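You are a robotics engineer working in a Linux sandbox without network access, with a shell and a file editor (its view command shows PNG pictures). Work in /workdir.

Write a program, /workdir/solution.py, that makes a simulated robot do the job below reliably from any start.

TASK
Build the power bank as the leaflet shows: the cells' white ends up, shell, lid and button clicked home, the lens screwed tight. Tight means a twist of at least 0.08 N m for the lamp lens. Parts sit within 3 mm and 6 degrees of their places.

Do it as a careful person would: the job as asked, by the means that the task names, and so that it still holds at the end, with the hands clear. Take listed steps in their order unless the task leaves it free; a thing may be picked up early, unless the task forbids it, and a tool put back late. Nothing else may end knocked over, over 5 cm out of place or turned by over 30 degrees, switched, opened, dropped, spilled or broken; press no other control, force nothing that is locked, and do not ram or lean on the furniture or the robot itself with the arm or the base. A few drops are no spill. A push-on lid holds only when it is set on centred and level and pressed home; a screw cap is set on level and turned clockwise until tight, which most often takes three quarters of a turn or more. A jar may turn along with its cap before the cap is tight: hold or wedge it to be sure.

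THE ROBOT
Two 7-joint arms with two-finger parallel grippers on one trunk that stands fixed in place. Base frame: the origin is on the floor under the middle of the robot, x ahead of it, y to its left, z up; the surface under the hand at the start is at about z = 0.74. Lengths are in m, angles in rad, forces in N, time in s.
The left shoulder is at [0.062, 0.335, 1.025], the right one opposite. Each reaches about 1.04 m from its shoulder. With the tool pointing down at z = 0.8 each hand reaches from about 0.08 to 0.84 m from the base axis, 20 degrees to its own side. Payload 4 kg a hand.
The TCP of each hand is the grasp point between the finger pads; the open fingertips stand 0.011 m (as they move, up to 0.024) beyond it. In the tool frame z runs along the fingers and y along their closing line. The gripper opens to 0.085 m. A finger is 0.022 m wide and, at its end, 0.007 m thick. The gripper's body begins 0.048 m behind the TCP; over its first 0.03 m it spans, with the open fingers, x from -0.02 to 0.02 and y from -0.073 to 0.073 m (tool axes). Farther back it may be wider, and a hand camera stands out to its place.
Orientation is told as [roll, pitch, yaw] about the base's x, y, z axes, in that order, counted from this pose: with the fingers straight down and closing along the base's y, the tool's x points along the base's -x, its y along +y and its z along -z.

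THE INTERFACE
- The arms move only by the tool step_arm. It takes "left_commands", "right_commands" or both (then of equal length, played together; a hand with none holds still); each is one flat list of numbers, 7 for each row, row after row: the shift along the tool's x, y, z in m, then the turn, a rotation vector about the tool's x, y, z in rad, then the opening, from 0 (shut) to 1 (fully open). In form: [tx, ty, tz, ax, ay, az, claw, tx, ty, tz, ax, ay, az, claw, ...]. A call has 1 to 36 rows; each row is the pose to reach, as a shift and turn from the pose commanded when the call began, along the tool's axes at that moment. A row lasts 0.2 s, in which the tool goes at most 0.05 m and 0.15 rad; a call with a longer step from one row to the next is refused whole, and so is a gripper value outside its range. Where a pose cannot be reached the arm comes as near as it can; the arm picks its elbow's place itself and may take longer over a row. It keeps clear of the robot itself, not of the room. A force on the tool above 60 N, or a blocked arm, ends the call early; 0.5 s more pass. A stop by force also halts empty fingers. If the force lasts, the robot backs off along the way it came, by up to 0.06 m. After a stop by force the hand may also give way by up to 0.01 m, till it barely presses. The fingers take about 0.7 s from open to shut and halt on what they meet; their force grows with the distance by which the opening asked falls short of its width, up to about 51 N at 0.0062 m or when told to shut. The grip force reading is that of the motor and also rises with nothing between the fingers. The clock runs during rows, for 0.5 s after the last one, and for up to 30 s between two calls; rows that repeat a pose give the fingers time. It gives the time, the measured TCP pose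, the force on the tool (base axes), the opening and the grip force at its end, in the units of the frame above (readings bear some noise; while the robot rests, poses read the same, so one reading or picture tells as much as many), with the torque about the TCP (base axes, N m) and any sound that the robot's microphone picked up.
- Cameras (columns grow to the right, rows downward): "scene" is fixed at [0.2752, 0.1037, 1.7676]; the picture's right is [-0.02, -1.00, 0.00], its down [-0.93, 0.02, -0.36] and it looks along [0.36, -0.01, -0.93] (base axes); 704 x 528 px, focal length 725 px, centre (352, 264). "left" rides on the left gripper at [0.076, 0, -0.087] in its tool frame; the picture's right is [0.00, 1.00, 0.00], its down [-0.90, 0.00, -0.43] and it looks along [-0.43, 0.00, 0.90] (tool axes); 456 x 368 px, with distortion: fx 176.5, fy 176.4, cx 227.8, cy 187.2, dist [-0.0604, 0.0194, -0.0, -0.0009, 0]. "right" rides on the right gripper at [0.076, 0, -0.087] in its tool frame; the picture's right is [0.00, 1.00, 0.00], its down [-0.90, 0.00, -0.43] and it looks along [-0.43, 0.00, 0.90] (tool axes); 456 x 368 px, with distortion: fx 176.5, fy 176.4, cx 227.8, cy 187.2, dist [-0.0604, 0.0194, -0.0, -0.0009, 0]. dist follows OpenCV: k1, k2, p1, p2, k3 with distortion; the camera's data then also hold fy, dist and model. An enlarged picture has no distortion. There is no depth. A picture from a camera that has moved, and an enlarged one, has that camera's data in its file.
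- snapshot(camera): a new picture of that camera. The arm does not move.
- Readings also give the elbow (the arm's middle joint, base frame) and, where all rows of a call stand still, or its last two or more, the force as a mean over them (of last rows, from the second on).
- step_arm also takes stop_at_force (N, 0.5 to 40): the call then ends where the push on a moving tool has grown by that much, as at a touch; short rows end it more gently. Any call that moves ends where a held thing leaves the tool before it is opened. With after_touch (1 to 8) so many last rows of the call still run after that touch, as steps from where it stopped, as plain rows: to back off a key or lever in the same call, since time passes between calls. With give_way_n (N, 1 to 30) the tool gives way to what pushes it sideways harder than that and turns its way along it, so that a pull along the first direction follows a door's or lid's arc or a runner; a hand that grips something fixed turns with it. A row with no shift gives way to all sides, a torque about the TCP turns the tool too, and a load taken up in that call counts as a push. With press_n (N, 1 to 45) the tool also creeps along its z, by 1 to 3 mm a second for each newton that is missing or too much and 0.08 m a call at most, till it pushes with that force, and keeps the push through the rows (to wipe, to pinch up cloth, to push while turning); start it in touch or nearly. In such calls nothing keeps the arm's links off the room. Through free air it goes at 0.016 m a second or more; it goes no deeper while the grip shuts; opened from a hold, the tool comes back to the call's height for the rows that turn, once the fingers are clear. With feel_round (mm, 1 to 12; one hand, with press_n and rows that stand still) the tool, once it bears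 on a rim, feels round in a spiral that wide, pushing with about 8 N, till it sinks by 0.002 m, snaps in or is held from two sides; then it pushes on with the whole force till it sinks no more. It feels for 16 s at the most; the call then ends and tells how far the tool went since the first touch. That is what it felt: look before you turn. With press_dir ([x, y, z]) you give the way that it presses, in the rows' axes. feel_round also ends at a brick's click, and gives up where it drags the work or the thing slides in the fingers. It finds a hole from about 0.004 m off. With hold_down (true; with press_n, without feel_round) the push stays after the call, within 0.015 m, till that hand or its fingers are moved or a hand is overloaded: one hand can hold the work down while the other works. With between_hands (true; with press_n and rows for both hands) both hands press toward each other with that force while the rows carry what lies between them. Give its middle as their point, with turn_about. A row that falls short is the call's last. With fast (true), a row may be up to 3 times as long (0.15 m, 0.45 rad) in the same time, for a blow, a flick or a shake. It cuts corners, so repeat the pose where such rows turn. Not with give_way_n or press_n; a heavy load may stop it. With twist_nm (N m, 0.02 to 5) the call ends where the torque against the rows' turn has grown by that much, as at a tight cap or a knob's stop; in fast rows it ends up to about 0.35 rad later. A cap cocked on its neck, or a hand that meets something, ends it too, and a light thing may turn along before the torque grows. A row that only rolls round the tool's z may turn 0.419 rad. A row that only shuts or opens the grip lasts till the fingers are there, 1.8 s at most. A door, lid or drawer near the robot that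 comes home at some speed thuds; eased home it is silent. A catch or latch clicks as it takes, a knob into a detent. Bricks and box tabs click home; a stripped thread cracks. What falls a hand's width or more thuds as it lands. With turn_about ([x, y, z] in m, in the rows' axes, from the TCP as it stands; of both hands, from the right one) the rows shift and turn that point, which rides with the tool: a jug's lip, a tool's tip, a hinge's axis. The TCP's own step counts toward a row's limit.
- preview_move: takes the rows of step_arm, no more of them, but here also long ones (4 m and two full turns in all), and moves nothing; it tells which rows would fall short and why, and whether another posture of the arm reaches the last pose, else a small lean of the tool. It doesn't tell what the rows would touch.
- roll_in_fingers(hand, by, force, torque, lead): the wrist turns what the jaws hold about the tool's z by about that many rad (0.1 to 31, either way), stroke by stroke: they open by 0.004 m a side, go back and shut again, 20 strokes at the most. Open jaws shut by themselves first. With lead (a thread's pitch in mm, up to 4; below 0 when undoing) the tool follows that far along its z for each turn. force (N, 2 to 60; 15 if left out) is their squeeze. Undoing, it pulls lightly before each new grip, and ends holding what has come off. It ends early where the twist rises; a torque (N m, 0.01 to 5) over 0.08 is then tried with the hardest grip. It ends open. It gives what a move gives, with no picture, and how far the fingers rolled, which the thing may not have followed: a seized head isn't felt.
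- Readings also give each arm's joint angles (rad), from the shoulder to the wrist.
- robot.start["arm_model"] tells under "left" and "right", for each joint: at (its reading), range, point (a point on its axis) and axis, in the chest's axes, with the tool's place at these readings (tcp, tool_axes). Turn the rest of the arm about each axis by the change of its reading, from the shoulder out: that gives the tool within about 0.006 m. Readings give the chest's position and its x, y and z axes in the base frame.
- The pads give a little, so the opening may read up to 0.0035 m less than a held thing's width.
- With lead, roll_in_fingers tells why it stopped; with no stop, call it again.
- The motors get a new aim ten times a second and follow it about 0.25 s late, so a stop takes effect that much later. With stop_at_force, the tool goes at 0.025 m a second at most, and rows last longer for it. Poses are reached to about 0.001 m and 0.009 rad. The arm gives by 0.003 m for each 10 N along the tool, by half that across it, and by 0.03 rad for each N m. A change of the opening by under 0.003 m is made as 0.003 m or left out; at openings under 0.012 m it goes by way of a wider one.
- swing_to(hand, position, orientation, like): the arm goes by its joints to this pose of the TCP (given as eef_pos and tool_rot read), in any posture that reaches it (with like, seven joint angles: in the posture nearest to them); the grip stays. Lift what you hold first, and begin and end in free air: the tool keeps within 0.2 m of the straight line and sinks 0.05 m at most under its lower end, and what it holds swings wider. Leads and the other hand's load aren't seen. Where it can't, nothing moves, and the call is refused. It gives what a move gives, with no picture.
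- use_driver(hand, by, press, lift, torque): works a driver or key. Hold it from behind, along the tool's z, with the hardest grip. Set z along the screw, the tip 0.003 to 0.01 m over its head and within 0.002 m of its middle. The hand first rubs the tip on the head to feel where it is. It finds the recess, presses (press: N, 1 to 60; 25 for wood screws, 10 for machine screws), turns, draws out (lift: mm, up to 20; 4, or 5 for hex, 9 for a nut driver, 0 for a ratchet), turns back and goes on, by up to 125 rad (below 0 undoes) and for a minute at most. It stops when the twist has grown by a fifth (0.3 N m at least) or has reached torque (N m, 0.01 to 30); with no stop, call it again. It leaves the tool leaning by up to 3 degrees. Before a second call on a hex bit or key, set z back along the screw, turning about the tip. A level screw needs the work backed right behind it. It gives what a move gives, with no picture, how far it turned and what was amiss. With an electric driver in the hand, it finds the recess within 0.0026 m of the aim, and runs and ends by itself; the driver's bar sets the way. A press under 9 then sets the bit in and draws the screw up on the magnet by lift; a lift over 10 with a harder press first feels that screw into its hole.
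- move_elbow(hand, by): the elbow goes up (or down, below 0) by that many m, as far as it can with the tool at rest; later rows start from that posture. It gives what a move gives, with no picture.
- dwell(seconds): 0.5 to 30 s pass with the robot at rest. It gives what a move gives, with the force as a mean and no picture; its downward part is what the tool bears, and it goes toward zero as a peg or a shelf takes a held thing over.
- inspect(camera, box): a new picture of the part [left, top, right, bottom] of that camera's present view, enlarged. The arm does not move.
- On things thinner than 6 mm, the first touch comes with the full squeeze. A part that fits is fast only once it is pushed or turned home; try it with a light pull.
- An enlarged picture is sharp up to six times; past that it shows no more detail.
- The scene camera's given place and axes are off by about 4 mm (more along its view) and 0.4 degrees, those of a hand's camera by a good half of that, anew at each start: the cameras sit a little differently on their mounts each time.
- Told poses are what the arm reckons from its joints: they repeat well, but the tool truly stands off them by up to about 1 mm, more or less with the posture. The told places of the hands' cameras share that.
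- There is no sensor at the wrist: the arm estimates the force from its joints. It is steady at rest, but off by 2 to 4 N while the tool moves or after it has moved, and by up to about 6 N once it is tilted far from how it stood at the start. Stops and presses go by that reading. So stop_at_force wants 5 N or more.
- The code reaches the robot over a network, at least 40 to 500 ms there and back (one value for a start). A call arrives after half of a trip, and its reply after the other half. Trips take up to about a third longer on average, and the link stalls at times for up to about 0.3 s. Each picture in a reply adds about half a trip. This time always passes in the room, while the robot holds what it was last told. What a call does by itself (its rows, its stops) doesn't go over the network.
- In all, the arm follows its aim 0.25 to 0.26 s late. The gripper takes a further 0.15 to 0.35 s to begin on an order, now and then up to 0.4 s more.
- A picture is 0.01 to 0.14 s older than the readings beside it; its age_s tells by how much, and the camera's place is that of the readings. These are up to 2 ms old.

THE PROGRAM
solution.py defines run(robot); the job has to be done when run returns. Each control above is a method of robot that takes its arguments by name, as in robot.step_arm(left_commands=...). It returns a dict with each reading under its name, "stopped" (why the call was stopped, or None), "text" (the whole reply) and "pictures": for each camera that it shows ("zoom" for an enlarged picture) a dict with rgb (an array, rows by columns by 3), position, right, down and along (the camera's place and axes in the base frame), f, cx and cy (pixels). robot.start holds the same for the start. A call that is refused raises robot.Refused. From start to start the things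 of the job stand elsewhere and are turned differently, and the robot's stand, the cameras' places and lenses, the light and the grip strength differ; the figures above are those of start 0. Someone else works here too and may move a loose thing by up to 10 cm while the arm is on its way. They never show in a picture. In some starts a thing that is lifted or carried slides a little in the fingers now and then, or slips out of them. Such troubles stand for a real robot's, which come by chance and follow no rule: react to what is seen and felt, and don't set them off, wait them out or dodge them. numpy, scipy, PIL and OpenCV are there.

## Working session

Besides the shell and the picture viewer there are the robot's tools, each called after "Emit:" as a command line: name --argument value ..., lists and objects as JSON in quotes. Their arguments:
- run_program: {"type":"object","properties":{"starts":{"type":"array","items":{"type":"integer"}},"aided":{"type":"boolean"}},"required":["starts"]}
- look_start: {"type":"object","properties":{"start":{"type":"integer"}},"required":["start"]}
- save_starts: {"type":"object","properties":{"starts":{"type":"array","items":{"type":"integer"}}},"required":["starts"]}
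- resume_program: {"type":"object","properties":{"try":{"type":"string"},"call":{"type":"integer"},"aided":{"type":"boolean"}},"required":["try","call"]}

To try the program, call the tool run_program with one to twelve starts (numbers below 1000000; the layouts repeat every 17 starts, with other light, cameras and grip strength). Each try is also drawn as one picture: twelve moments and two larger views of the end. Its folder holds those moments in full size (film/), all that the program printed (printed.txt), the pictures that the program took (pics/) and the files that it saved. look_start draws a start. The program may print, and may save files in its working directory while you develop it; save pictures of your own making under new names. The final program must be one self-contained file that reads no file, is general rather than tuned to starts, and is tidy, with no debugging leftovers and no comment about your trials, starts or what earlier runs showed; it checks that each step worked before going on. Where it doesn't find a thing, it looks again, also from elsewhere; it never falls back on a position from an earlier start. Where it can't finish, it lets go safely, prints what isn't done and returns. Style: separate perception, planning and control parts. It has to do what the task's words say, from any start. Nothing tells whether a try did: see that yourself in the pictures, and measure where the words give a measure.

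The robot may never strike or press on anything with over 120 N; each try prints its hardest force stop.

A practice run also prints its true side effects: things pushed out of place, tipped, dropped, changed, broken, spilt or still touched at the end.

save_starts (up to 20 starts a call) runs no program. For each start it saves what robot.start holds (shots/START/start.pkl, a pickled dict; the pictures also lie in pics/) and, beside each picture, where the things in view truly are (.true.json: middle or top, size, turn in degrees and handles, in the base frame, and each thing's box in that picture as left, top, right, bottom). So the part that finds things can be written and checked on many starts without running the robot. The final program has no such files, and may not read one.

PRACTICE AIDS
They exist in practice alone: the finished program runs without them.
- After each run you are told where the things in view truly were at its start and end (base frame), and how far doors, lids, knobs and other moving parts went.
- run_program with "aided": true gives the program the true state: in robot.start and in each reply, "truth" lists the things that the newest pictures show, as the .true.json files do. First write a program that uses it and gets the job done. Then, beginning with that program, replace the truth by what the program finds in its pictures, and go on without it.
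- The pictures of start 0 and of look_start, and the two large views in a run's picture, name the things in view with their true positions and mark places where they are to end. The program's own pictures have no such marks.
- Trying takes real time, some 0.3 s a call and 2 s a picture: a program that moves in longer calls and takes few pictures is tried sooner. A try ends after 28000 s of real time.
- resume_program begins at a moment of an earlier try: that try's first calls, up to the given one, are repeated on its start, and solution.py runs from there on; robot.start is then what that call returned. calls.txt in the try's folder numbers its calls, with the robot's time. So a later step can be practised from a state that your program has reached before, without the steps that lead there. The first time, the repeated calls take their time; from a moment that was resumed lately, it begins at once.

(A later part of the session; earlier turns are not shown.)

```bash
cd /workdir && cat src/a_geometry.py src/b_models.py
```

```text
"""Builds the power bank: cells, contact cover, board, shell, lid, lens and button.

Perception finds the parts by colour and fits their known shapes to the edges in the hand cameras'
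pictures. Planning picks arm, grip and set-down places that are in reach and clear of everything else.
Control carries that out with guarded moves and checks every step by sight, touch and sound.
Poses are 4 x 4 matrices, lengths are in metres.
"""
import functools
import itertools
from collections import Counter
from dataclasses import dataclass, replace

import cv2
import numpy as np
from scipy.spatial.transform import Rotation

MM = 0.001
DEG = np.pi / 180
X, Y, Z = np.eye(3)
TOOL_DOWN = np.diag([-1.0, 1.0, -1.0])


class Trouble(Exception):
    """Something did not work out, and may be tried again."""


class Failure(Exception):
    """The job cannot be finished."""


# ======================================================================================== geometry

def unit(v):
    return np.asarray(v, float) / np.linalg.norm(v)


def turn(vector):
    """Rotation matrix of a rotation vector."""
    return cv2.Rodrigues(np.asarray(vector, float))[0]


def turn_vector(rotation):
    return Rotation.from_matrix(rotation).as_rotvec()


def turn_onto(a, b):
    """The least rotation that takes direction a to direction b."""
    axis = np.cross(a, b)
    if np.linalg.norm(axis) < 1e-9:
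        return np.eye(3) if np.dot(a, b) > 0 else turn(np.pi * unit(np.cross(a, [0.6, 0.8, 0.1])))
    return turn(unit(axis) * angle_between(a, b))


def angle_between(a, b):
    return float(np.arctan2(np.linalg.norm(np.cross(a, b)), np.dot(a, b)))


def wrap(angle):
    return (angle + np.pi) % (2 * np.pi) - np.pi


def make_pose(position=(0, 0, 0), rotation=None):
    pose = np.eye(4)
    pose[:3, 3] = position
    if rotation is not None:
        pose[:3, :3] = rotation
    return pose


def inverse(pose):
    return make_pose(-pose[:3, :3].T @ pose[:3, 3], pose[:3, :3].T)


def apply(pose, points):
    return np.asarray(points, float) @ pose[:3, :3].T + pose[:3, 3]


def shifted(pose, shift):
    """The pose moved along the axes of the frame that it is given in."""
    return make_pose(pose[:3, 3] + shift, pose[:3, :3])


def distance(a, b):
    return np.linalg.norm(a[:3, 3] - b[:3, 3])


def difference(a, b):
    """The shift and the turn (six numbers), along the axes of pose a, that take it to pose b."""
    relative = inverse(a) @ b
    return np.r_[relative[:3, 3], turn_vector(relative[:3, :3])]


def tool_down(position, yaw=0.0):
    return make_pose(position, turn(yaw * Z) @ TOOL_DOWN)


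def box_corners(low, high):
    return np.array(list(itertools.product(*zip(low, high))), float)


def inside(body, points):
    """Which points are in a body: a pose, and boxes along its axes."""
    pose, boxes = body
    local = apply(inverse(pose), points)[..., None, :]
    return ((boxes[:, 0] < local) & (local < boxes[:, 1])).all(-1).any(-1)


def tilt_and_roll(start, goal):
    """The turn from one pose to another, split into a tilt of the z axis and a roll about it."""
    tilt = turn_onto(start[:3, 2], goal[:3, 2])
    rest = (tilt @ start[:3, :3]).T @ goal[:3, :3]
    return turn_vector(tilt), np.arctan2(rest[1, 0], rest[0, 0])


def between(start, goal, shares, roll):
    """Poses at these shares of the straight way from start to goal, rolling about z by that much in all."""
    tilt = tilt_and_roll(start, goal)[0]
    return [make_pose(start[:3, 3] + s * (goal[:3, 3] - start[:3, 3]), turn(s * tilt) @ start[:3, :3] @ turn(s * roll * Z))
            for s in shares]
# ======================================================================================== shapes of things
# Sizes are given in mm. A part's own frame has its origin at the middle of its foot, and x along its length.

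def weighted(*weights):
    return lambda rgb: rgb @ np.float32(weights)


# Colour channels in which a surface stands out from what is round it. "any" takes every change of colour for an edge.
CHANNELS = {
    "bright": weighted(0.3, 0.4, 0.3), "dark": weighted(-0.3, -0.4, -0.3), "purple": weighted(0.3, -1.0, 0.7),
    "warm": weighted(0.7, -0.5, -0.2), "blue": weighted(-0.4, -0.3, 0.7), "yellow": weighted(0.35, 0.35, -0.7),
    "green": lambda rgb: 80 * np.log((rgb[..., 1] + 4) / (rgb[..., 0] + 4)).clip(0.42, 0.9), "any": lambda rgb: rgb,
}


@dataclass
class Patch:
    """A convex shape whose outline shows as an edge while the cosine between normal and line of sight is in range.

    One that stands out only by being lit has to face up. One that is not exact only serves to find the part.
    """
    points: np.ndarray
    channel: str
    normal: np.ndarray = None
    facing: tuple = (0.25, 1.0)
    exact: bool = True
    by_light: bool = False


@dataclass
class Mark:
    """Print that tells a part's look-alike ends apart: points on it, points off it, and the surface's normals."""
    on: np.ndarray
    off: np.ndarray
    normals: np.ndarray
    channel: str
    contrast: float


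@dataclass(eq=False)
class Kind:
    """How a kind of part looks, the room it takes, and which of its sides may be on top."""
    name: str
    boxes: np.ndarray
    patches: list = ()
    hues: tuple = ("plain",)
    symmetry: int = 2
    tops: tuple = (Z,)
    twins: tuple = ()
    mark: Mark = None
    grain: float = 1.5 * MM
    stand: float = 0.0

    def __post_init__(self):
        self.low, self.high = self.boxes[:, 0].min(0), self.boxes[:, 1].max(0)
        self.middle = (self.low + self.high) / 2
        self.radius = np.linalg.norm(self.high - self.middle)
        self.grain = min(self.grain, self.radius / 22)
        self.round, self.flat = self.symmetry > 4, not any(top[0] for top in self.tops)
        self.spins = np.array([self.turned(2 * np.pi * k / self.symmetry * Z) for k in range(self.symmetry)])
        self.skin = np.concatenate([surface_points(low, high, self.round) for low, high in self.boxes])

    def turned(self, vector):
        """The part's pose after a turn about its middle, in its own frame."""
        return make_pose(self.middle - turn(vector) @ self.middle, turn(vector))

    def resting(self, top, yaw, floor_point):
        """The pose with that side on top and its middle above a point on the floor."""
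        rotation = turn(yaw * Z) @ turn_onto(top, Z)
        height = ((self.middle - self.skin) @ top).max()
        return make_pose(floor_point + height * Z - rotation @ self.middle, rotation)


@dataclass(eq=False)
class Part:
    """A part is doubtful while it fits the pictures poorly and has not been studied from several sides."""
    kind: Kind
    pose: np.ndarray
    told_apart: bool = False
    doubtful: bool = False
    studied: bool = False

    @property
    def middle(self):
        return apply(self.pose, self.kind.middle)

    @property
    def skin(self):
        return apply(self.pose, self.kind.skin)

    @property
    def body(self):
        return self.pose, self.kind.boxes

    @property
    def upside_down(self):
        return self.kind.flat and self.pose[2, 2] < 0


def rectangle(length, width, z, x=0.0, y=0.0):
    return np.array([[x + i * length / 2, y + j * width / 2, z] for i in (-1, 1) for j in (-1, 1)]) * MM


def circle(diameter, z, x=0.0, y=0.0, count=36):
    angles = np.arange(count) * 2 * np.pi / count
    return np.c_[x + diameter / 2 * np.cos(angles), y + diameter / 2 * np.sin(angles), np.full(count, z)] * MM


def block(length, width, bottom, top):
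    return np.r_[rectangle(length, width, bottom), rectangle(length, width, top)]


def cylinder(diameter, bottom, top):
    return np.r_[circle(diameter, bottom), circle(diameter, top)]


def dome(diameter, bottom, top):
    return np.concatenate([circle(diameter * np.cos(a), bottom + (top - bottom) * np.sin(a)) for a in np.arange(0, 90, 10) * DEG])


def box(length, width, bottom, top, x=0.0, y=0.0):
    return np.array([[[x - length / 2, y - width / 2, bottom], [x + length / 2, y + width / 2, top]]]) * MM


def grid(*axes):
    return np.array(list(itertools.product(*axes)), float)


def side_faces(length, width, bottom, top):
    """The four sides of a block, which only count when they are seen nearly square on."""
    corners = block(length, width, bottom, top)
    return [Patch(corners[corners @ normal > 0], "any", normal, (0.8, 1)) for normal in (X, -X, Y, -Y)]


def surface_points(low, high, is_round=False, spacing=5 * MM):
    axes = [np.linspace(a, b, int((b - a) / spacing) + 2) for a, b in zip(low, high)]
    if is_round:
        return np.concatenate([circle((high - low)[0] / MM, z / MM, count=24) for z in axes[2]] + [[high * Z]])
    points = grid(*axes)
    return points[(np.isclose(points, low) | np.isclose(points, high)).any(1)]


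POCKETS = [(0, 11.5), (0, -11.5), (24, 11.5), (-24, 11.5), (24, -11.5), (-24, -11.5)]
LETTERING = grid(np.linspace(-24, 24, 97), (-28, 28), np.linspace(42, 47, 8)) * MM

MAT = Kind("mat", box(658, 298, -6, 0))
FINISHED = Kind("room for the power bank", box(94, 66, 0, 102))
STAND = Kind("board's stand", np.r_[box(10, 32, -8, 0, -17), box(10, 32, -8, 0, 17)])
HOLDER = Kind(
    "holder", np.concatenate([box(84, 56, 0, 12), box(78, 50, 12, 20),
                              *(box(24, 24, 0, 12, *bracket) for bracket in grid((-38, 38), (-24, 24)))]),
    [Patch(block(84, 56, 6, 12), "dark", exact=False), Patch(rectangle(75.8, 47.8, 20), "bright", Z),
     *(Patch(circle(21.66, 20, *pocket), "dark", Z) for pocket in POCKETS),
     *(Patch(circle(10.1, 5, *pocket), "bright", Z, (0.92, 1)) for pocket in POCKETS)])
CELL = Kind(
    "cell", box(18.4, 18.4, 0, 65),
    [Patch(cylinder(18.3, 1.0, 63.9), "purple"), Patch(circle(14.9, 64.8), "bright", Z, (0.4, 1))],
    hues=("purple", "plain"), symmetry=24, tops=(Z, X), twins=(np.pi * X,),
    mark=Mark(circle(18.4, 58), circle(18.4, 45), circle(2 / MM, 0), "bright", 0.3))
COVER = Kind(
    "cover", np.r_[box(77, 49, 0, 11), box(4, 4, 11, 18, -29), box(4, 4, 11, 18, 29)],
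    [Patch(block(77, 49, 0, 10.9), "bright"), Patch(rectangle(77, 49, 10.9), "bright", Z),
     *(Patch(rectangle(64, 8, 11, 0, y), "any", Z) for y in (-11.5, 11.5)), *side_faces(77, 49, 0, 10.9),
     Patch(rectangle(77, 49, 0), "any", -Z), *(Patch(circle(20.5, 0, *pocket), "dark", -Z) for pocket in POCKETS)],
    tops=(Z, -Z))
BOARD = Kind(
    "board", np.r_[box(70, 42, 0, 1.6), box(16, 16, 1.6, 10.6)],
    [Patch(rectangle(69.6, 41.2, 1.6), "any", Z), Patch(rectangle(15.6, 15.6, 10.8), "bright", Z),
     Patch(rectangle(12.85, 5.85, 11.1), "dark", Z), *(Patch(circle(5.15, 1.6, x), "any", Z) for x in (-29, 29)),
     *[Patch(block(70, 42, 0, 1.6), "green", exact=False)] * 2,
     Patch(rectangle(69.6, 41.2, 0), "any", -Z), *(Patch(circle(5.15, 0, x), "any", -Z) for x in (-29, 29))],
    hues=("green",), symmetry=1, tops=(Z, -Z), twins=(np.pi * Z,), stand=8 * MM,
    mark=Mark(rectangle(6, 0.4, 10.6, 0, 1.2), rectangle(6, 0.4, 10.6, 0, -1.4), Z, "blue", 0.2))
SHELL = Kind(
    "shell", np.r_[box(84, 2.5, 0, 74, 0, -26.75), box(84, 2.5, 0, 74, 0, 26.75), box(2.5, 56, 0, 74, -40.75), box(2.5, 56, 0, 74, 40.75)],
    [Patch(block(84, 56, 0, 74), "warm"),
     *(Patch(rectangle(84, 56, 37 + 37 * end), "bright", end * Z, (0.6, 1), by_light=True) for end in (-1, 1)),
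     *(Patch(rectangle(79, 51, 37 + 36 * end), "dark", end * Z, (0.6, 1), by_light=True) for end in (-1, 1)),
     *(Patch(grid((-42, 42), [28 * side], (0, 74)) * MM, "warm", side * Y, (0.6, 1)) for side in (-1, 1))],
    hues=("warm",), tops=(Z, Y, X), twins=(np.pi * Y,),
    mark=Mark(LETTERING, LETTERING * [1, 1, -1] + 74 * MM * Z, np.sign(LETTERING * Y), "dark", 0.04))
LID = Kind(
    "lid", np.r_[box(78, 50, 0, 4.5), box(84, 56, 4.5, 14.7), box(18, 18, 14.7, 20.8, -23)],
    [Patch(block(84, 56, 4.3, 14.7), "dark"), Patch(rectangle(84, 56, 14.7), "any", Z),
     Patch(circle(16, 20.8, -23), "bright", Z), Patch(circle(7.9, 20.8, -23), "yellow", Z),
     Patch(rectangle(15.1, 8.2, 14.7, 3), "bright", Z), Patch(rectangle(11, 2.2, 14.7, 3, 0.9), "blue", Z),
     Patch(rectangle(17, 17, 14.7, 27), "dark", Z), *side_faces(84, 56, 4.3, 14.7),
     *(Patch(rectangle(*size), "any", -Z, (0.5, 1)) for size in ((84, 56, 4.3), (78.6, 50.6, 0.5), (75, 47, 0.5)))],
    symmetry=1, tops=(Z, -Z))
LENS = Kind(
    "lens", np.r_[box(27.6, 27.6, 0, 14.3), box(16, 16, 14.3, 19)],
    [Patch(circle(27.1, 13.9), "any", Z), Patch(dome(22.95, 14.15, 19), "any", Z),
     Patch(cylinder(27.4, 0, 13.9), "any", Z, (-0.5, 0.5)), Patch(circle(28, 0), "any", -Z), Patch(circle(18, 0), "any", -Z)],
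    symmetry=24, grain=0.5 * MM)
BUTTON = Kind(
    "button", box(14, 14, 0, 15),
    [Patch(np.r_[block(14, 14, 1, 14), block(12, 12, 0, 15)], "warm"),
     Patch(circle(6.1, 15), "bright", Z, (0.5, 1)), Patch(circle(3.9, 15), "dark", Z, (0.5, 1))],
    hues=("warm",), symmetry=4, tops=(Z, X), twins=(np.pi * X, *(side * np.pi / 2 * axis for axis in (X, Y) for side in (-1, 1))),
    mark=Mark(circle(5, 15), circle(9, 15), Z, "bright", 0.3))

KINDS_BY_COLOUR = {"purple": [CELL], "warm": [SHELL, BUTTON], "green": [BOARD], "dark": [HOLDER, LID, LENS],
                   "pale": [COVER, LENS, BOARD, CELL], "black": [BOARD]}

# The bench, in the mat's frame: x along the mat to the right, y away from the robot.
WORK_AREA = np.array([[-545, -440], [585, 340]]) * MM
SIDE_WALL = 610 * MM
LEAFLET_FOOT, LEAFLET_LEAN, LEAFLET = 168 * MM, 30 * DEG, box(600, 200, -10, 305, 0, 100)
TABLE = 0.74
MAT_TOP = TABLE + 6 * MM
MAT_COLOUR = np.array([84.0, 116.5, 99.5])

FULL_OPENING = 0.085
CAMERA_MOUNT = make_pose([0.076, 0, -0.087], turn(-25.5 * DEG * Y) @ turn(90 * DEG * Z))


def fingertip(opening):
    """How far the fingertips stand beyond the TCP: they swing forward as the gripper shuts."""
    return np.sqrt(0.0571 ** 2 - (opening / 2 - 0.005) ** 2) - 0.032


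def finger_boxes(opening):
    """Pads, their backings and their links, in the tool's frame."""
    gap, tip = opening / 2 / MM, fingertip(opening) / MM
    shapes = [(16, 6.8, tip - 3, tip), (22, 6.8, tip - 38, tip - 2.6), (15, 13.5, tip - 38, tip - 6), (36, 31, -60, tip - 37)]
    return np.concatenate([box(width, thickness, back, front, 0, side * (gap + thickness / 2))
                           for width, thickness, back, front in shapes for side in (-1, 1)])


PALM_BOXES = np.r_[box(40, 146, -105, -46), box(76, 76, -150, -76), box(26, 32, -126, -87, -42),
                   box(34, 32, -121, -87, 77), box(122, 102, -168, -143, 15), box(96, 96, -300, -168)]


def pad_faces(opening):
    """The pads' grey side faces, which the hand's own camera sees."""
    gap, tip = opening / 2 / MM, fingertip(opening) / MM
    return [Patch(grid([11], side * (gap + np.array([1.64, 6.73])), (tip - 37.4, tip - 3.4)) * MM, "bright", X) for side in (-1, 1)]


# ======================================================================================== the job

@dataclass
class Grip:
    """The tool's pose in a part's frame. A part is only built in with a final grip."""
    tool: np.ndarray
    width: float
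    final: bool
    cost: float

    @property
    def opening(self):
        return min(self.width + 12 * MM, FULL_OPENING)


def grips(width, stances, finals=0, across=Y, top=Z, origin=(0, 0, 0), cost=0.0):
    """Grips across a width. A stance is the tool's lean from the top in degrees, and the fingertips' place aside and up."""
    found = []
    for index, (lean, aside, up) in enumerate(stances):
        for side in np.cross(across, top) * np.array([[1], [-1]])[:2 if lean % 180 or aside else 1]:
            along = -np.cos(lean * DEG) * top - np.sin(lean * DEG) * side
            tcp = (origin + aside * side + up * top) * MM - fingertip(width * MM) * along
            found += [Grip(make_pose(tcp, np.c_[np.cross(closing, along), closing, along]), width * MM, index < finals, cost)
                      for closing in (across, -across)]
    return found


GRIPS = {
    CELL: grips(18.3, [(0, 0, 53), (0, 6.5, 53), (15, 0, 51), (30, 0, 49), (37, 0, 46), (45, -1, 45), (53, -1, 44),
                       (70, -4, 38), (90, -6, 33), (135, -1, 20)], finals=2),
    COVER: grips(49, [(0, 0, 2), (15, -4, 4), (30, -6, 6)], finals=1) + grips(49, [(0, 0, 7.5)], cost=1.0)
    + grips(77, [(0, 0, 2), (15, -4, 4), (30, -6, 6)], across=X, cost=0.8),
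    BOARD: grips(16, [(0, 0, 3.2), (15, -3, 5.2), (30, -5, 7)], finals=1)
    + grips(16, [(0, 0, 3.2), (15, -3, 5.2), (30, -5, 7)], across=X, cost=0.2),
    SHELL: grips(56, [(0, 0, 49), (15, 0, 51), (30, 4, 54), (45, 24, 56), (90, 17, 37), (135, 24, 18), (180, 0, 25)], finals=1)
    + grips(74, [(0, 0, 8), (15, 0, 10), (30, 4, 12)], across=Z, top=Y, origin=(0, 0, 37), cost=0.2)
    + grips(2.5, [(45, -13, 64), (135, -13, 10)], across=X, origin=(40.75, 0, 0)),
    LID: grips(56, [(0, 0, 6.5), (15, -2, 6.5), (30, -5, 7)], finals=1) + grips(56, [(0, 0, 10), (0, 20, 7), (15, 20, 7)], cost=0.6),
    LENS: grips(27.6, [(0, 0, 3.5), (15, -2, 5), (30, -4, 7)], finals=1) + grips(27.6, [(0, 0, 8)], cost=0.4),
    BUTTON: grips(14, [(0, 0, 9), (0, 0, 3), (20, -2, 5.5), (45, 0.7, 8.2), (90, -4, 7.5), (90, 2, 7.5), (135, 0.7, 6.8),
                       (180, 0, 12)], finals=1),
}

# Where else a part can be held if need be: boxes within it, and the axes that the fingers may close along.
HANDLES = {
    CELL: [(box(4, 18.3, 1, 64), [Y]), (box(12, 12, 0, 65), [Z])],
    COVER: [(COVER.boxes[:1], [X, Y, Z])],
    BOARD: [(BOARD.boxes[:1], [X, Y, Z]), (BOARD.boxes[1:], [X, Y])],
    SHELL: [(box(84, 56, 0, 74), [Y]), (SHELL.boxes[:1], [Y, Z]), (SHELL.boxes[2:3], [X, Z])],
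    LID: [(LID.boxes[1:2], [Y]), (box(84, 56, 0, 14.7), [Z])],
    LENS: [(box(4, 27.6, 1, 13), [Y])],
    BUTTON: [(box(12, 14, 1, 14), [Y]), (box(12, 12, 0, 15), [Z])],
}


def grips_round(low, high, across):
    """Grips from every side on a box, at several places along it and biting more or less deep."""
    points, width = surface_points(low, high, spacing=2 * MM), (high - low) @ across
    for lean in np.arange(0, 360, 15) * DEG:
        top = turn(lean * across) @ np.roll(across, 1)
        side = np.cross(across, top)
        asides = points @ side
        for aside in np.linspace(asides.min(), asides.max(), 2 * int(np.ptp(asides) / (40 * MM)) + 3)[1:-1]:
            edge = (points @ top)[np.abs(asides - aside) < 6 * MM].max()
            origin = (aside * side + edge * top + (low + high) / 2 * across) / MM
            for bite, cost in ((4, 1.0), (8, 0.3), (16, 0.0)):
                yield from grips(width / MM, [(0, 0, -bite)], 0, across, top, origin, cost + (width < 3 * MM))


@functools.lru_cache(None)
def odd_grips(kind):
    """All grips on a kind's handles in which the hand is clear of the rest of the part."""
    return [grip for (handle,), axes in HANDLES[kind] for across in axes for grip in grips_round(*handle, across)
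            for hand in [np.r_[finger_boxes(grip.opening), finger_boxes(grip.width + MM), PALM_BOXES]]
            if not inside((grip.tool, hand), kind.skin[::2]).any()]


@dataclass(eq=False)
class Seat:
    """A part's place on another, and how it gets there.

    The part comes to rest that far above its place until it is fastened: by a "push" while it is still held,
    by a "press" of the fingertips, press_gap apart, or by a "screw" thread.
    Between cells the fingers close across a given direction, and stand aside to clear the neighbours.
    """
    kind: Kind
    base: Kind
    place: tuple
    rest: float = 0.0
    fastening: str = None
    press_gap: float = 0.0
    across: np.ndarray = None
    aside: tuple = (0, 0)

    def on(self, base_pose):
        return base_pose @ make_pose(np.array(self.place) * MM)


STEPS = [
    Seat(CELL, HOLDER, (0, 11.5, 5)),
    Seat(CELL, HOLDER, (0, -11.5, 5), across=X),
    Seat(CELL, HOLDER, (24, 11.5, 5), across=Y),
    Seat(CELL, HOLDER, (-24, 11.5, 5), across=Y),
    Seat(CELL, HOLDER, (24, -11.5, 5), across=unit(X + Y), aside=(4.6, -4.6)),
    Seat(CELL, HOLDER, (-24, -11.5, 5), across=unit(X - Y), aside=(-4.6, -4.6)),
    Seat(COVER, HOLDER, (0, 0, 63)),
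    Seat(BOARD, COVER, (0, 0, 11)),
    Seat(SHELL, COVER, (0, 0, -51), rest=1 * MM, fastening="push"),
    Seat(LID, SHELL, (0, 0, 69.2), rest=1 * MM, fastening="press", press_gap=28 * MM),
    Seat(LENS, LID, (-23, 0, 14.8), rest=2 * MM, fastening="screw"),
    Seat(BUTTON, LID, (27, 0, 8.8), rest=1 * MM, fastening="press"),
]
```

```bash
cd /workdir && cat src/c_vision.py
```

```text
# ======================================================================================== perception: fitting shapes

class View:
    """An enlarged (so undistorted) picture, the poses of its camera and tool, and the known parts that may be in the way."""

    def __init__(self, picture, camera, tool, opening, gains):
        self.rgb = np.minimum(np.float32(picture["rgb"]) * np.float32(gains), 255)
        self.focal = picture["f"]
        self.centre = np.array([picture["cx"], picture["cy"]]) - 0.5
        self.size = np.array(self.rgb.shape[1::-1])
        self.camera, self.tool, self.eye = camera, tool, camera[:3, 3]
        self.fingers = tool, np.r_[finger_boxes(opening), PALM_BOXES[:1]] + np.array([[-MM], [MM]])
        self.parts, self._channels = [], {}

    def project(self, points):
        local = (points - self.eye) @ self.camera[:3, :3]
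        return self.focal * local[..., :2] / np.maximum(local[..., 2:], 1e-3) + self.centre

    def rays(self, pixels):
        """Directions through pixels, of unit length along the camera's axis."""
        flat = (np.asarray(pixels, float) - self.centre) / self.focal
        return np.concatenate([flat, np.ones_like(flat[..., :1])], -1) @ self.camera[:3, :3].T

    def on_plane(self, pixels, height):
        rays = self.rays(pixels)
        return self.eye + rays * (height - self.eye[2]) / np.minimum(rays[..., 2:], -1e-3)

    def scale(self, point):
        """Pixels per metre at a point."""
        return self.focal / max((point - self.eye) @ self.camera[:3, 2], 1e-3)

    def shows(self, points, more_parts=()):
        """Which points are in the picture, and behind neither the fingers nor a part."""
        pixels = self.project(points)
        shown = ((pixels >= 3) & (pixels <= self.size - 4)).all(-1)
        for pose, boxes in (self.fingers, *(part.body for part in (*self.parts, *more_parts))):
            eye, rays = (self.eye - pose[:3, 3]) @ pose[:3, :3], (points - self.eye) @ pose[:3, :3] + 1e-12
            crossings = (boxes[:, :, None] - eye) / rays
            enter, leave = crossings.min(1).max(-1), crossings.max(1).min(-1)
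            shown &= ~((enter < leave) & (enter < 0.995) & (leave > 0)).any(0)
        return shown

    def silhouette(self, bodies, margin=0.0):
        mask = np.zeros(self.size[::-1], np.uint8)
        for pose, boxes in bodies:
            for low, high in boxes:
                corners = apply(pose, box_corners(low - margin, high + margin))
                if ((corners - self.eye) @ self.camera[:3, 2]).max() > 0:
                    cv2.fillConvexPoly(mask, cv2.convexHull(np.int32(self.project(corners).clip(-9000, 9000))), 1)
        return mask > 0

    def channel(self, name):
        if name not in self._channels:
            self._channels[name] = cv2.GaussianBlur(CHANNELS[name](self.rgb), (0, 0), 0.9)
        return self._channels[name]

    def sample(self, name, pixels):
        where = np.float32(pixels).reshape(len(pixels), -1, 2)
        values = cv2.remap(self.channel(name), where, None, cv2.INTER_LINEAR, borderMode=cv2.BORDER_REPLICATE)
        return values.reshape(*pixels.shape[:-1], -1)


@dataclass
class Outline:
    """Points on the outlines of some patches, with their outward directions and the lengths they stand for."""
    patches: list
    patch: np.ndarray
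    points: np.ndarray
    outward: np.ndarray
    length: np.ndarray

    def only(self, mask):
        return Outline(self.patches, self.patch[mask], self.points[mask], self.outward[mask], self.length[mask])

    def by_channel(self):
        names = np.array([patch.channel for patch in self.patches])[self.patch]
        return [(name, names == name) for name in np.unique(names)]

    def weights(self):
        """Each point's share of a score, in which small patches count for more than their length."""
        totals = np.bincount(self.patch, self.length)
        return self.length / np.sqrt(np.maximum(totals, 30))[self.patch]


def outline(view, patches, pose, spacing=5.0):
    pieces = [(np.zeros(0, int), np.zeros((0, 3)), np.zeros((0, 2)), np.zeros(0))]
    for index, patch in enumerate(patches):
        corners = apply(pose, patch.points)
        if patch.normal is not None:
            normal = pose[:3, :3] @ patch.normal
            facing = normal @ unit(view.eye - corners.mean(0))
            if not patch.facing[0] <= facing <= patch.facing[1] or patch.by_light and normal[2] < 0.7:
                continue
        pixels = view.project(corners)
        first = cv2.convexHull(np.float32(pixels), returnPoints=False).ravel()
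        second = np.r_[first[1:], first[:1]]
        along = pixels[second] - pixels[first]
        lengths = np.maximum(np.linalg.norm(along, axis=1), 1e-9)
        counts = np.clip((lengths / spacing).astype(int), 1, 100)
        side = np.repeat(np.arange(len(first)), counts)
        share = ((np.arange(len(side)) - (np.cumsum(counts) - counts)[side] + 0.5) / counts[side])[:, None]
        pieces.append((np.full(len(side), index), corners[first[side]] * (1 - share) + corners[second[side]] * share,
                       (along[:, ::-1] * [1, -1] / lengths[:, None])[side], (lengths / counts)[side]))
    return Outline(patches, *(np.concatenate(column) for column in zip(*pieces)))


def visible_outline(view, group):
    """The outlines of a group of parts, less what is hidden of them."""
    patches, pieces = [], []
    for part in group:
        piece = outline(view, part.kind.patches, part.pose)
        piece = piece.only(view.shows(piece.points, [other for other in group if other is not part]))
        pieces.append((piece.patch + len(patches), piece.points, piece.outward, piece.length))
        patches += part.kind.patches
    return Outline(patches, *(np.concatenate(column) for column in zip(*pieces)))


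def find_edges(view, model, reach):
    """Searches across an outline for the step down of each patch's channel: its distance outward, and its steepness."""
    steps = np.arange(-reach - 2, reach + 3)
    across, along = model.outward[:, None, None], model.outward[:, None, None, ::-1] * [1, -1]
    where = view.project(model.points)[:, None, None] + steps[:, None, None] * across + np.array([[-2.0], [0], [2]]) * along
    slope = np.zeros((len(where), len(steps) - 2))
    for name, mask in model.by_channel():
        profile = view.sample(name, where[mask]).mean(2)
        drop = (profile[:, :-2] - profile[:, 2:]) / 2
        slope[mask] = np.sqrt((drop ** 2).mean(-1)) if name == "any" else drop[..., 0]
    inner = slope[:, 1:-1]
    peaks = np.where((inner >= slope[:, :-2]) & (inner >= slope[:, 2:]), np.maximum(inner, 0), 0)
    best = np.argmax(np.sqrt(peaks) * np.exp(-0.5 * (steps[2:-2] / reach) ** 2), axis=1)
    rows = np.arange(len(where))
    before, peak, after = slope[rows, best], slope[rows, best + 1], slope[rows, best + 2]
    fraction = np.clip(0.5 * (after - before) / np.maximum(2 * peak - before - after, 1e-6), -0.5, 0.5)
    return steps[2:-2][best] + fraction, np.clip((peaks[rows, best] - 0.6) / 1.5, 0, 1)


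@dataclass
class Fit:
    """Parts moved to suit a picture, the share of their outline that lies on edges, and how much outline was judged."""
    parts: list
    support: float = 0.0
    extent: float = 0.0

    @property
    def pose(self):
        return self.parts[0].pose

    @property
    def evidence(self):
        return (self.support - 0.4) * self.extent


def slack(shift, angle):
    """Expected errors along three axes and about them, from mm and degrees."""
    return np.r_[np.broadcast_to(shift, 3) * MM, np.broadcast_to(angle, 3) * DEG]


def compare(view, group, reach, exact):
    """For points on a group's outline: how far off the picture's edge is, its strength, the point's length and weight,
    and how fast the point moves outward as the group shifts and as it turns about the middle of its first part."""
    model = visible_outline(view, group)
    model = model.only(np.array([patch.exact or not exact for patch in model.patches])[model.patch])
    local = (model.points - view.eye) @ view.camera[:3, :3]
    slopes = np.c_[model.outward, -(model.outward * local[:, :2]).sum(1) / local[:, 2]] * view.focal / local[:, 2:]
    slopes = slopes @ view.camera[:3, :3].T
    return *find_edges(view, model, reach), model.length, model.weights(), slopes, np.cross(model.points - group[0].middle, slopes)


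def refine(views, group, spread, axes=np.eye(3), reaches=(9, 7, 5, 4, 3, 3)):
    """Moves a rigid group of parts onto the pictures' edges. The spread is the slack along the axes."""
    moved = np.zeros(6)
    for count, reach in enumerate((*reaches, 3)):
        columns = zip(*(compare(view, group, reach, exact=count >= len(reaches) - 3) for view in views))
        offsets, strength, length, shares, by_shift, by_turn = map(np.concatenate, columns)
        if length.sum() < 40:
            return Fit(group)
        if count == len(reaches):
            return Fit(group, shares @ (strength * np.exp(-(offsets / 1.6) ** 4)) / shares.sum(), shares.sum())
        jacobian, step = np.c_[by_shift @ axes, by_turn @ axes] * spread, np.zeros(6)
        for width in (reach / 2, reach / 4, reach / 6):
            weights = strength * length / 5 / (1 + ((offsets - jacobian @ step) / width) ** 2) ** 2
            step = np.linalg.solve(jacobian.T * weights @ jacobian + np.eye(6), jacobian.T * weights @ offsets - moved)
        moved += step
        shift, rotation = axes @ (step * spread)[:3], turn(axes @ (step * spread)[3:])
        motion = make_pose(group[0].middle + shift - rotation @ group[0].middle, rotation)
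        group = [replace(part, pose=motion @ part.pose) for part in group]


def polish(view, group, spread, axes=np.eye(3)):
    """Refines a group and, where it then fits poorly, tries again from round about: it may have caught on wrong edges."""
    fit = refine([view], group, spread, axes)
    if fit.support > 0.8:
        return fit
    starts = [[replace(part, pose=shifted(part.pose, view.camera[:3, :3] @ aside)) for part in fit.parts]
              for aside in circle(3, 0, count=6)]
    others = [refine([view], start, spread, axes, reaches=(3, 3, 3)) for start in starts]
    best = max(others, key=lambda other: other.support)
    return best if best.support > fit.support + 0.08 else fit


class EdgeMaps:
    """A shrunk picture's edge strength for each channel and each of 16 directions, padded for searching."""

    def __init__(self, view, point, radius, grain, blanked):
        self.view, self.shrink, self._maps = view, max(1.0, grain * view.scale(point)), {}
        self.open = np.float32(~view.silhouette([part.body for part in blanked], -1.5 * MM))
        self.margin = int(radius * view.scale(point) / self.shrink) + 2

    def windows(self, name):
        if name not in self._maps:
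            small = cv2.resize(self.view.channel(name), None, fx=1 / self.shrink, fy=1 / self.shrink, interpolation=cv2.INTER_AREA)
            down, right = np.gradient(cv2.GaussianBlur(small, (0, 0), 0.8).reshape(*small.shape[:2], -1), axis=(0, 1))
            angles = np.arange(16)[:, None, None, None] * np.pi / 8
            drops = -(np.cos(angles) * right + np.sin(angles) * down)
            drops = np.sqrt((drops ** 2).mean(-1)) if name == "any" else drops[..., 0]
            strength = (drops - 0.7 * np.abs(np.roll(drops, 4, 0))) / (np.hypot(drops, np.roll(drops, 4, 0)) + 3)
            strength = strength.clip(-0.3, 1) * cv2.resize(self.open, small.shape[1::-1], interpolation=cv2.INTER_AREA)
            padded = np.pad(np.float32(strength), [(0, 0), *[(2 * self.margin, 2 * self.margin)] * 2])
            self._maps[name] = np.lib.stride_tricks.sliding_window_view(padded, [2 * self.margin + 1] * 2, axis=(1, 2))
        return self._maps[name]

    def scores(self, part, shifts):
        """How much of a part's outline lies on edges after each of the shifts, and how much outline there is."""
        model = outline(self.view, part.kind.patches, part.pose, 3 * self.shrink)
        scores, weights = np.zeros([2 * self.margin + 1] * 2), np.float32(model.weights())
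        directions = np.round(np.arctan2(model.outward[:, 1], model.outward[:, 0]) * 8 / np.pi).astype(int) % 16
        columns, rows = np.round((self.view.project(model.points) + 0.5) / self.shrink - 0.5).astype(int).T + self.margin
        for name, mask in model.by_channel():
            windows = self.windows(name)
            mask = mask & (rows >= 0) & (columns >= 0) & (rows < windows.shape[1]) & (columns < windows.shape[2])
            scores += np.tensordot(weights[mask], windows[directions[mask], rows[mask], columns[mask]], 1)
        moves = (self.view.project(part.middle + shifts) - self.view.project(part.middle)) / self.shrink
        moves = np.round(moves).astype(int).clip(-self.margin, self.margin) + self.margin
        return scores[moves[:, 1], moves[:, 0]], weights.sum()


def search(views, guesses, radius, grain, normal=Z, depths=(0,), tries=3, blanked=()):
    """Slides guessed parts by up to a radius in a plane, and by depths off it; returns those that then suit the pictures best."""
    steps = np.linspace(-radius, radius, 2 * int(radius / grain) + 3)
    shifts = grid(steps, steps, depths) @ turn_onto(Z, normal).T
    maps = [EdgeMaps(view, guesses[0].middle, 1.2 * radius + np.abs(depths).max() / 2, grain, blanked) for view in views]
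    ranked = []
    for guess in guesses:
        scores, extent = map(sum, zip(*(edges.scores(guess, shifts) for edges in maps)))
        ranked.append((scores.max() / max(extent, 1e-6), replace(guess, pose=shifted(guess.pose, shifts[scores.argmax()]))))
    best = []
    for _, guess in sorted(ranked, key=lambda entry: -entry[0]):
        if len(best) < tries and not any(alike(guess, other, 4 * MM, 20 * DEG) for other in best):
            best.append(guess)
    return best


def misfit(part, pose):
    """How far a part is from a pose, in metres and radians, allowing for its symmetry."""
    relative = inverse(pose) @ part.pose
    angle = angle_between(relative[:3, 2], Z)
    if not part.kind.round:
        roll = tilt_and_roll(np.eye(4), relative)[1]
        angle = np.hypot(angle, wrap(roll * part.kind.symmetry) / part.kind.symmetry)
    return np.linalg.norm(apply(relative, part.kind.middle) - part.kind.middle), angle


def alike(part, other, distance, angle):
    return all(np.less(misfit(part, other.pose), (distance, angle)))


def look_alikes(part):
    return [part.pose, *(part.pose @ part.kind.turned(twin) for twin in part.kind.twins)]


def aligned(part, pose):
    """Of the poses in which a part looks as it does, the one that is turned least from a given pose."""
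    poses = [twin @ spin for twin in look_alikes(part) for spin in part.kind.spins]
    best = max(poses, key=lambda other: np.trace(other[:3, :3].T @ pose[:3, :3]))
    return best @ make_pose(rotation=turn(tilt_and_roll(best, pose)[1] * Z)) if part.kind.round else best


def mark_contrast(view, kind, pose):
    """How clearly a part's mark shows where this pose has it, in units of what is needed; NaN where it is out of sight."""
    mark = kind.mark
    on, off = apply(pose, mark.on), apply(pose, mark.off)
    sight = (view.eye - on) / np.linalg.norm(view.eye - on, axis=1, keepdims=True)
    seen = (((mark.normals @ pose[:3, :3].T) * sight).sum(1) > 0.22) & view.shows(on) & view.shows(off)
    if seen.mean() < 0.12:
        return np.nan
    on, off = view.project(on[seen]), view.project(off[seen])
    step = view.sample(mark.channel, on).mean() - view.sample(mark.channel, off).mean()
    return float(step / (view.sample("bright", off).mean() + 10) / mark.contrast)


def tell_apart(views, part):
    """Turns a part to the look-alike pose in which its mark shows; failing that, to one in which the mark is hidden."""
    if part.kind.mark is None:
        part.told_apart = True
        return
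    poses = look_alikes(part)
    contrasts = np.array([[mark_contrast(view, part.kind, pose) for view in views] for pose in poses])
    clearest = np.nan_to_num(contrasts).max(1)
    if clearest.max() > 1:
        part.pose, part.told_apart = poses[clearest.argmax()], True
    elif not part.told_apart:
        part.pose = poses[np.isnan(contrasts).all(1).argmax()]


def fit_held(view, guess):
    """Fits the part between the fingers, in which it may have slid or swung."""
    axes, spread = view.tool[:3, :3], slack((2, 0.7, 2), (1.5, 5, 1.5))
    fits = [refine([view], [guess], spread, axes)]
    if fits[0].support < 0.85:
        sight = unit(guess.middle - view.eye)
        held = inverse(view.tool) @ guess.pose
        guesses = [replace(guess, pose=shifted(view.tool @ make_pose(0.015 * Z, turn(swing * Y)) @ make_pose(-0.015 * Z) @ held, depth * sight))
                   for swing in np.arange(-24, 25, 4) * DEG for depth in np.arange(-6, 16, 3) * MM]
        starts = search([view], guesses, 10 * MM, guess.kind.grain, sight, tries=4)
        fits += [polish(view, [start], spread, axes) for start in starts]
    return max(fits, key=lambda fit: fit.support + 0.06 * (fit is fits[0]))


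def calibrate(view, opening):
    """The camera's true pose on the tool, from where it sees its own fingers; None if it does not."""
    pads = Kind("pads", finger_boxes(opening)[2:4], pad_faces(opening))
    view.fingers = view.tool, PALM_BOXES[:1]
    along, fits = view.camera[:3, 2], []
    for depth in np.linspace(-12, 12, 9) * MM:
        guess = search([view], [Part(pads, shifted(view.tool, depth * along))], 8 * MM, 0.6 * MM, along)
        fits.append(refine([view], guess, slack(3, 0.5)))
    best = max(fits, key=lambda fit: fit.support)
    return inverse(best.pose) @ view.camera if best.support > 0.65 else None
```

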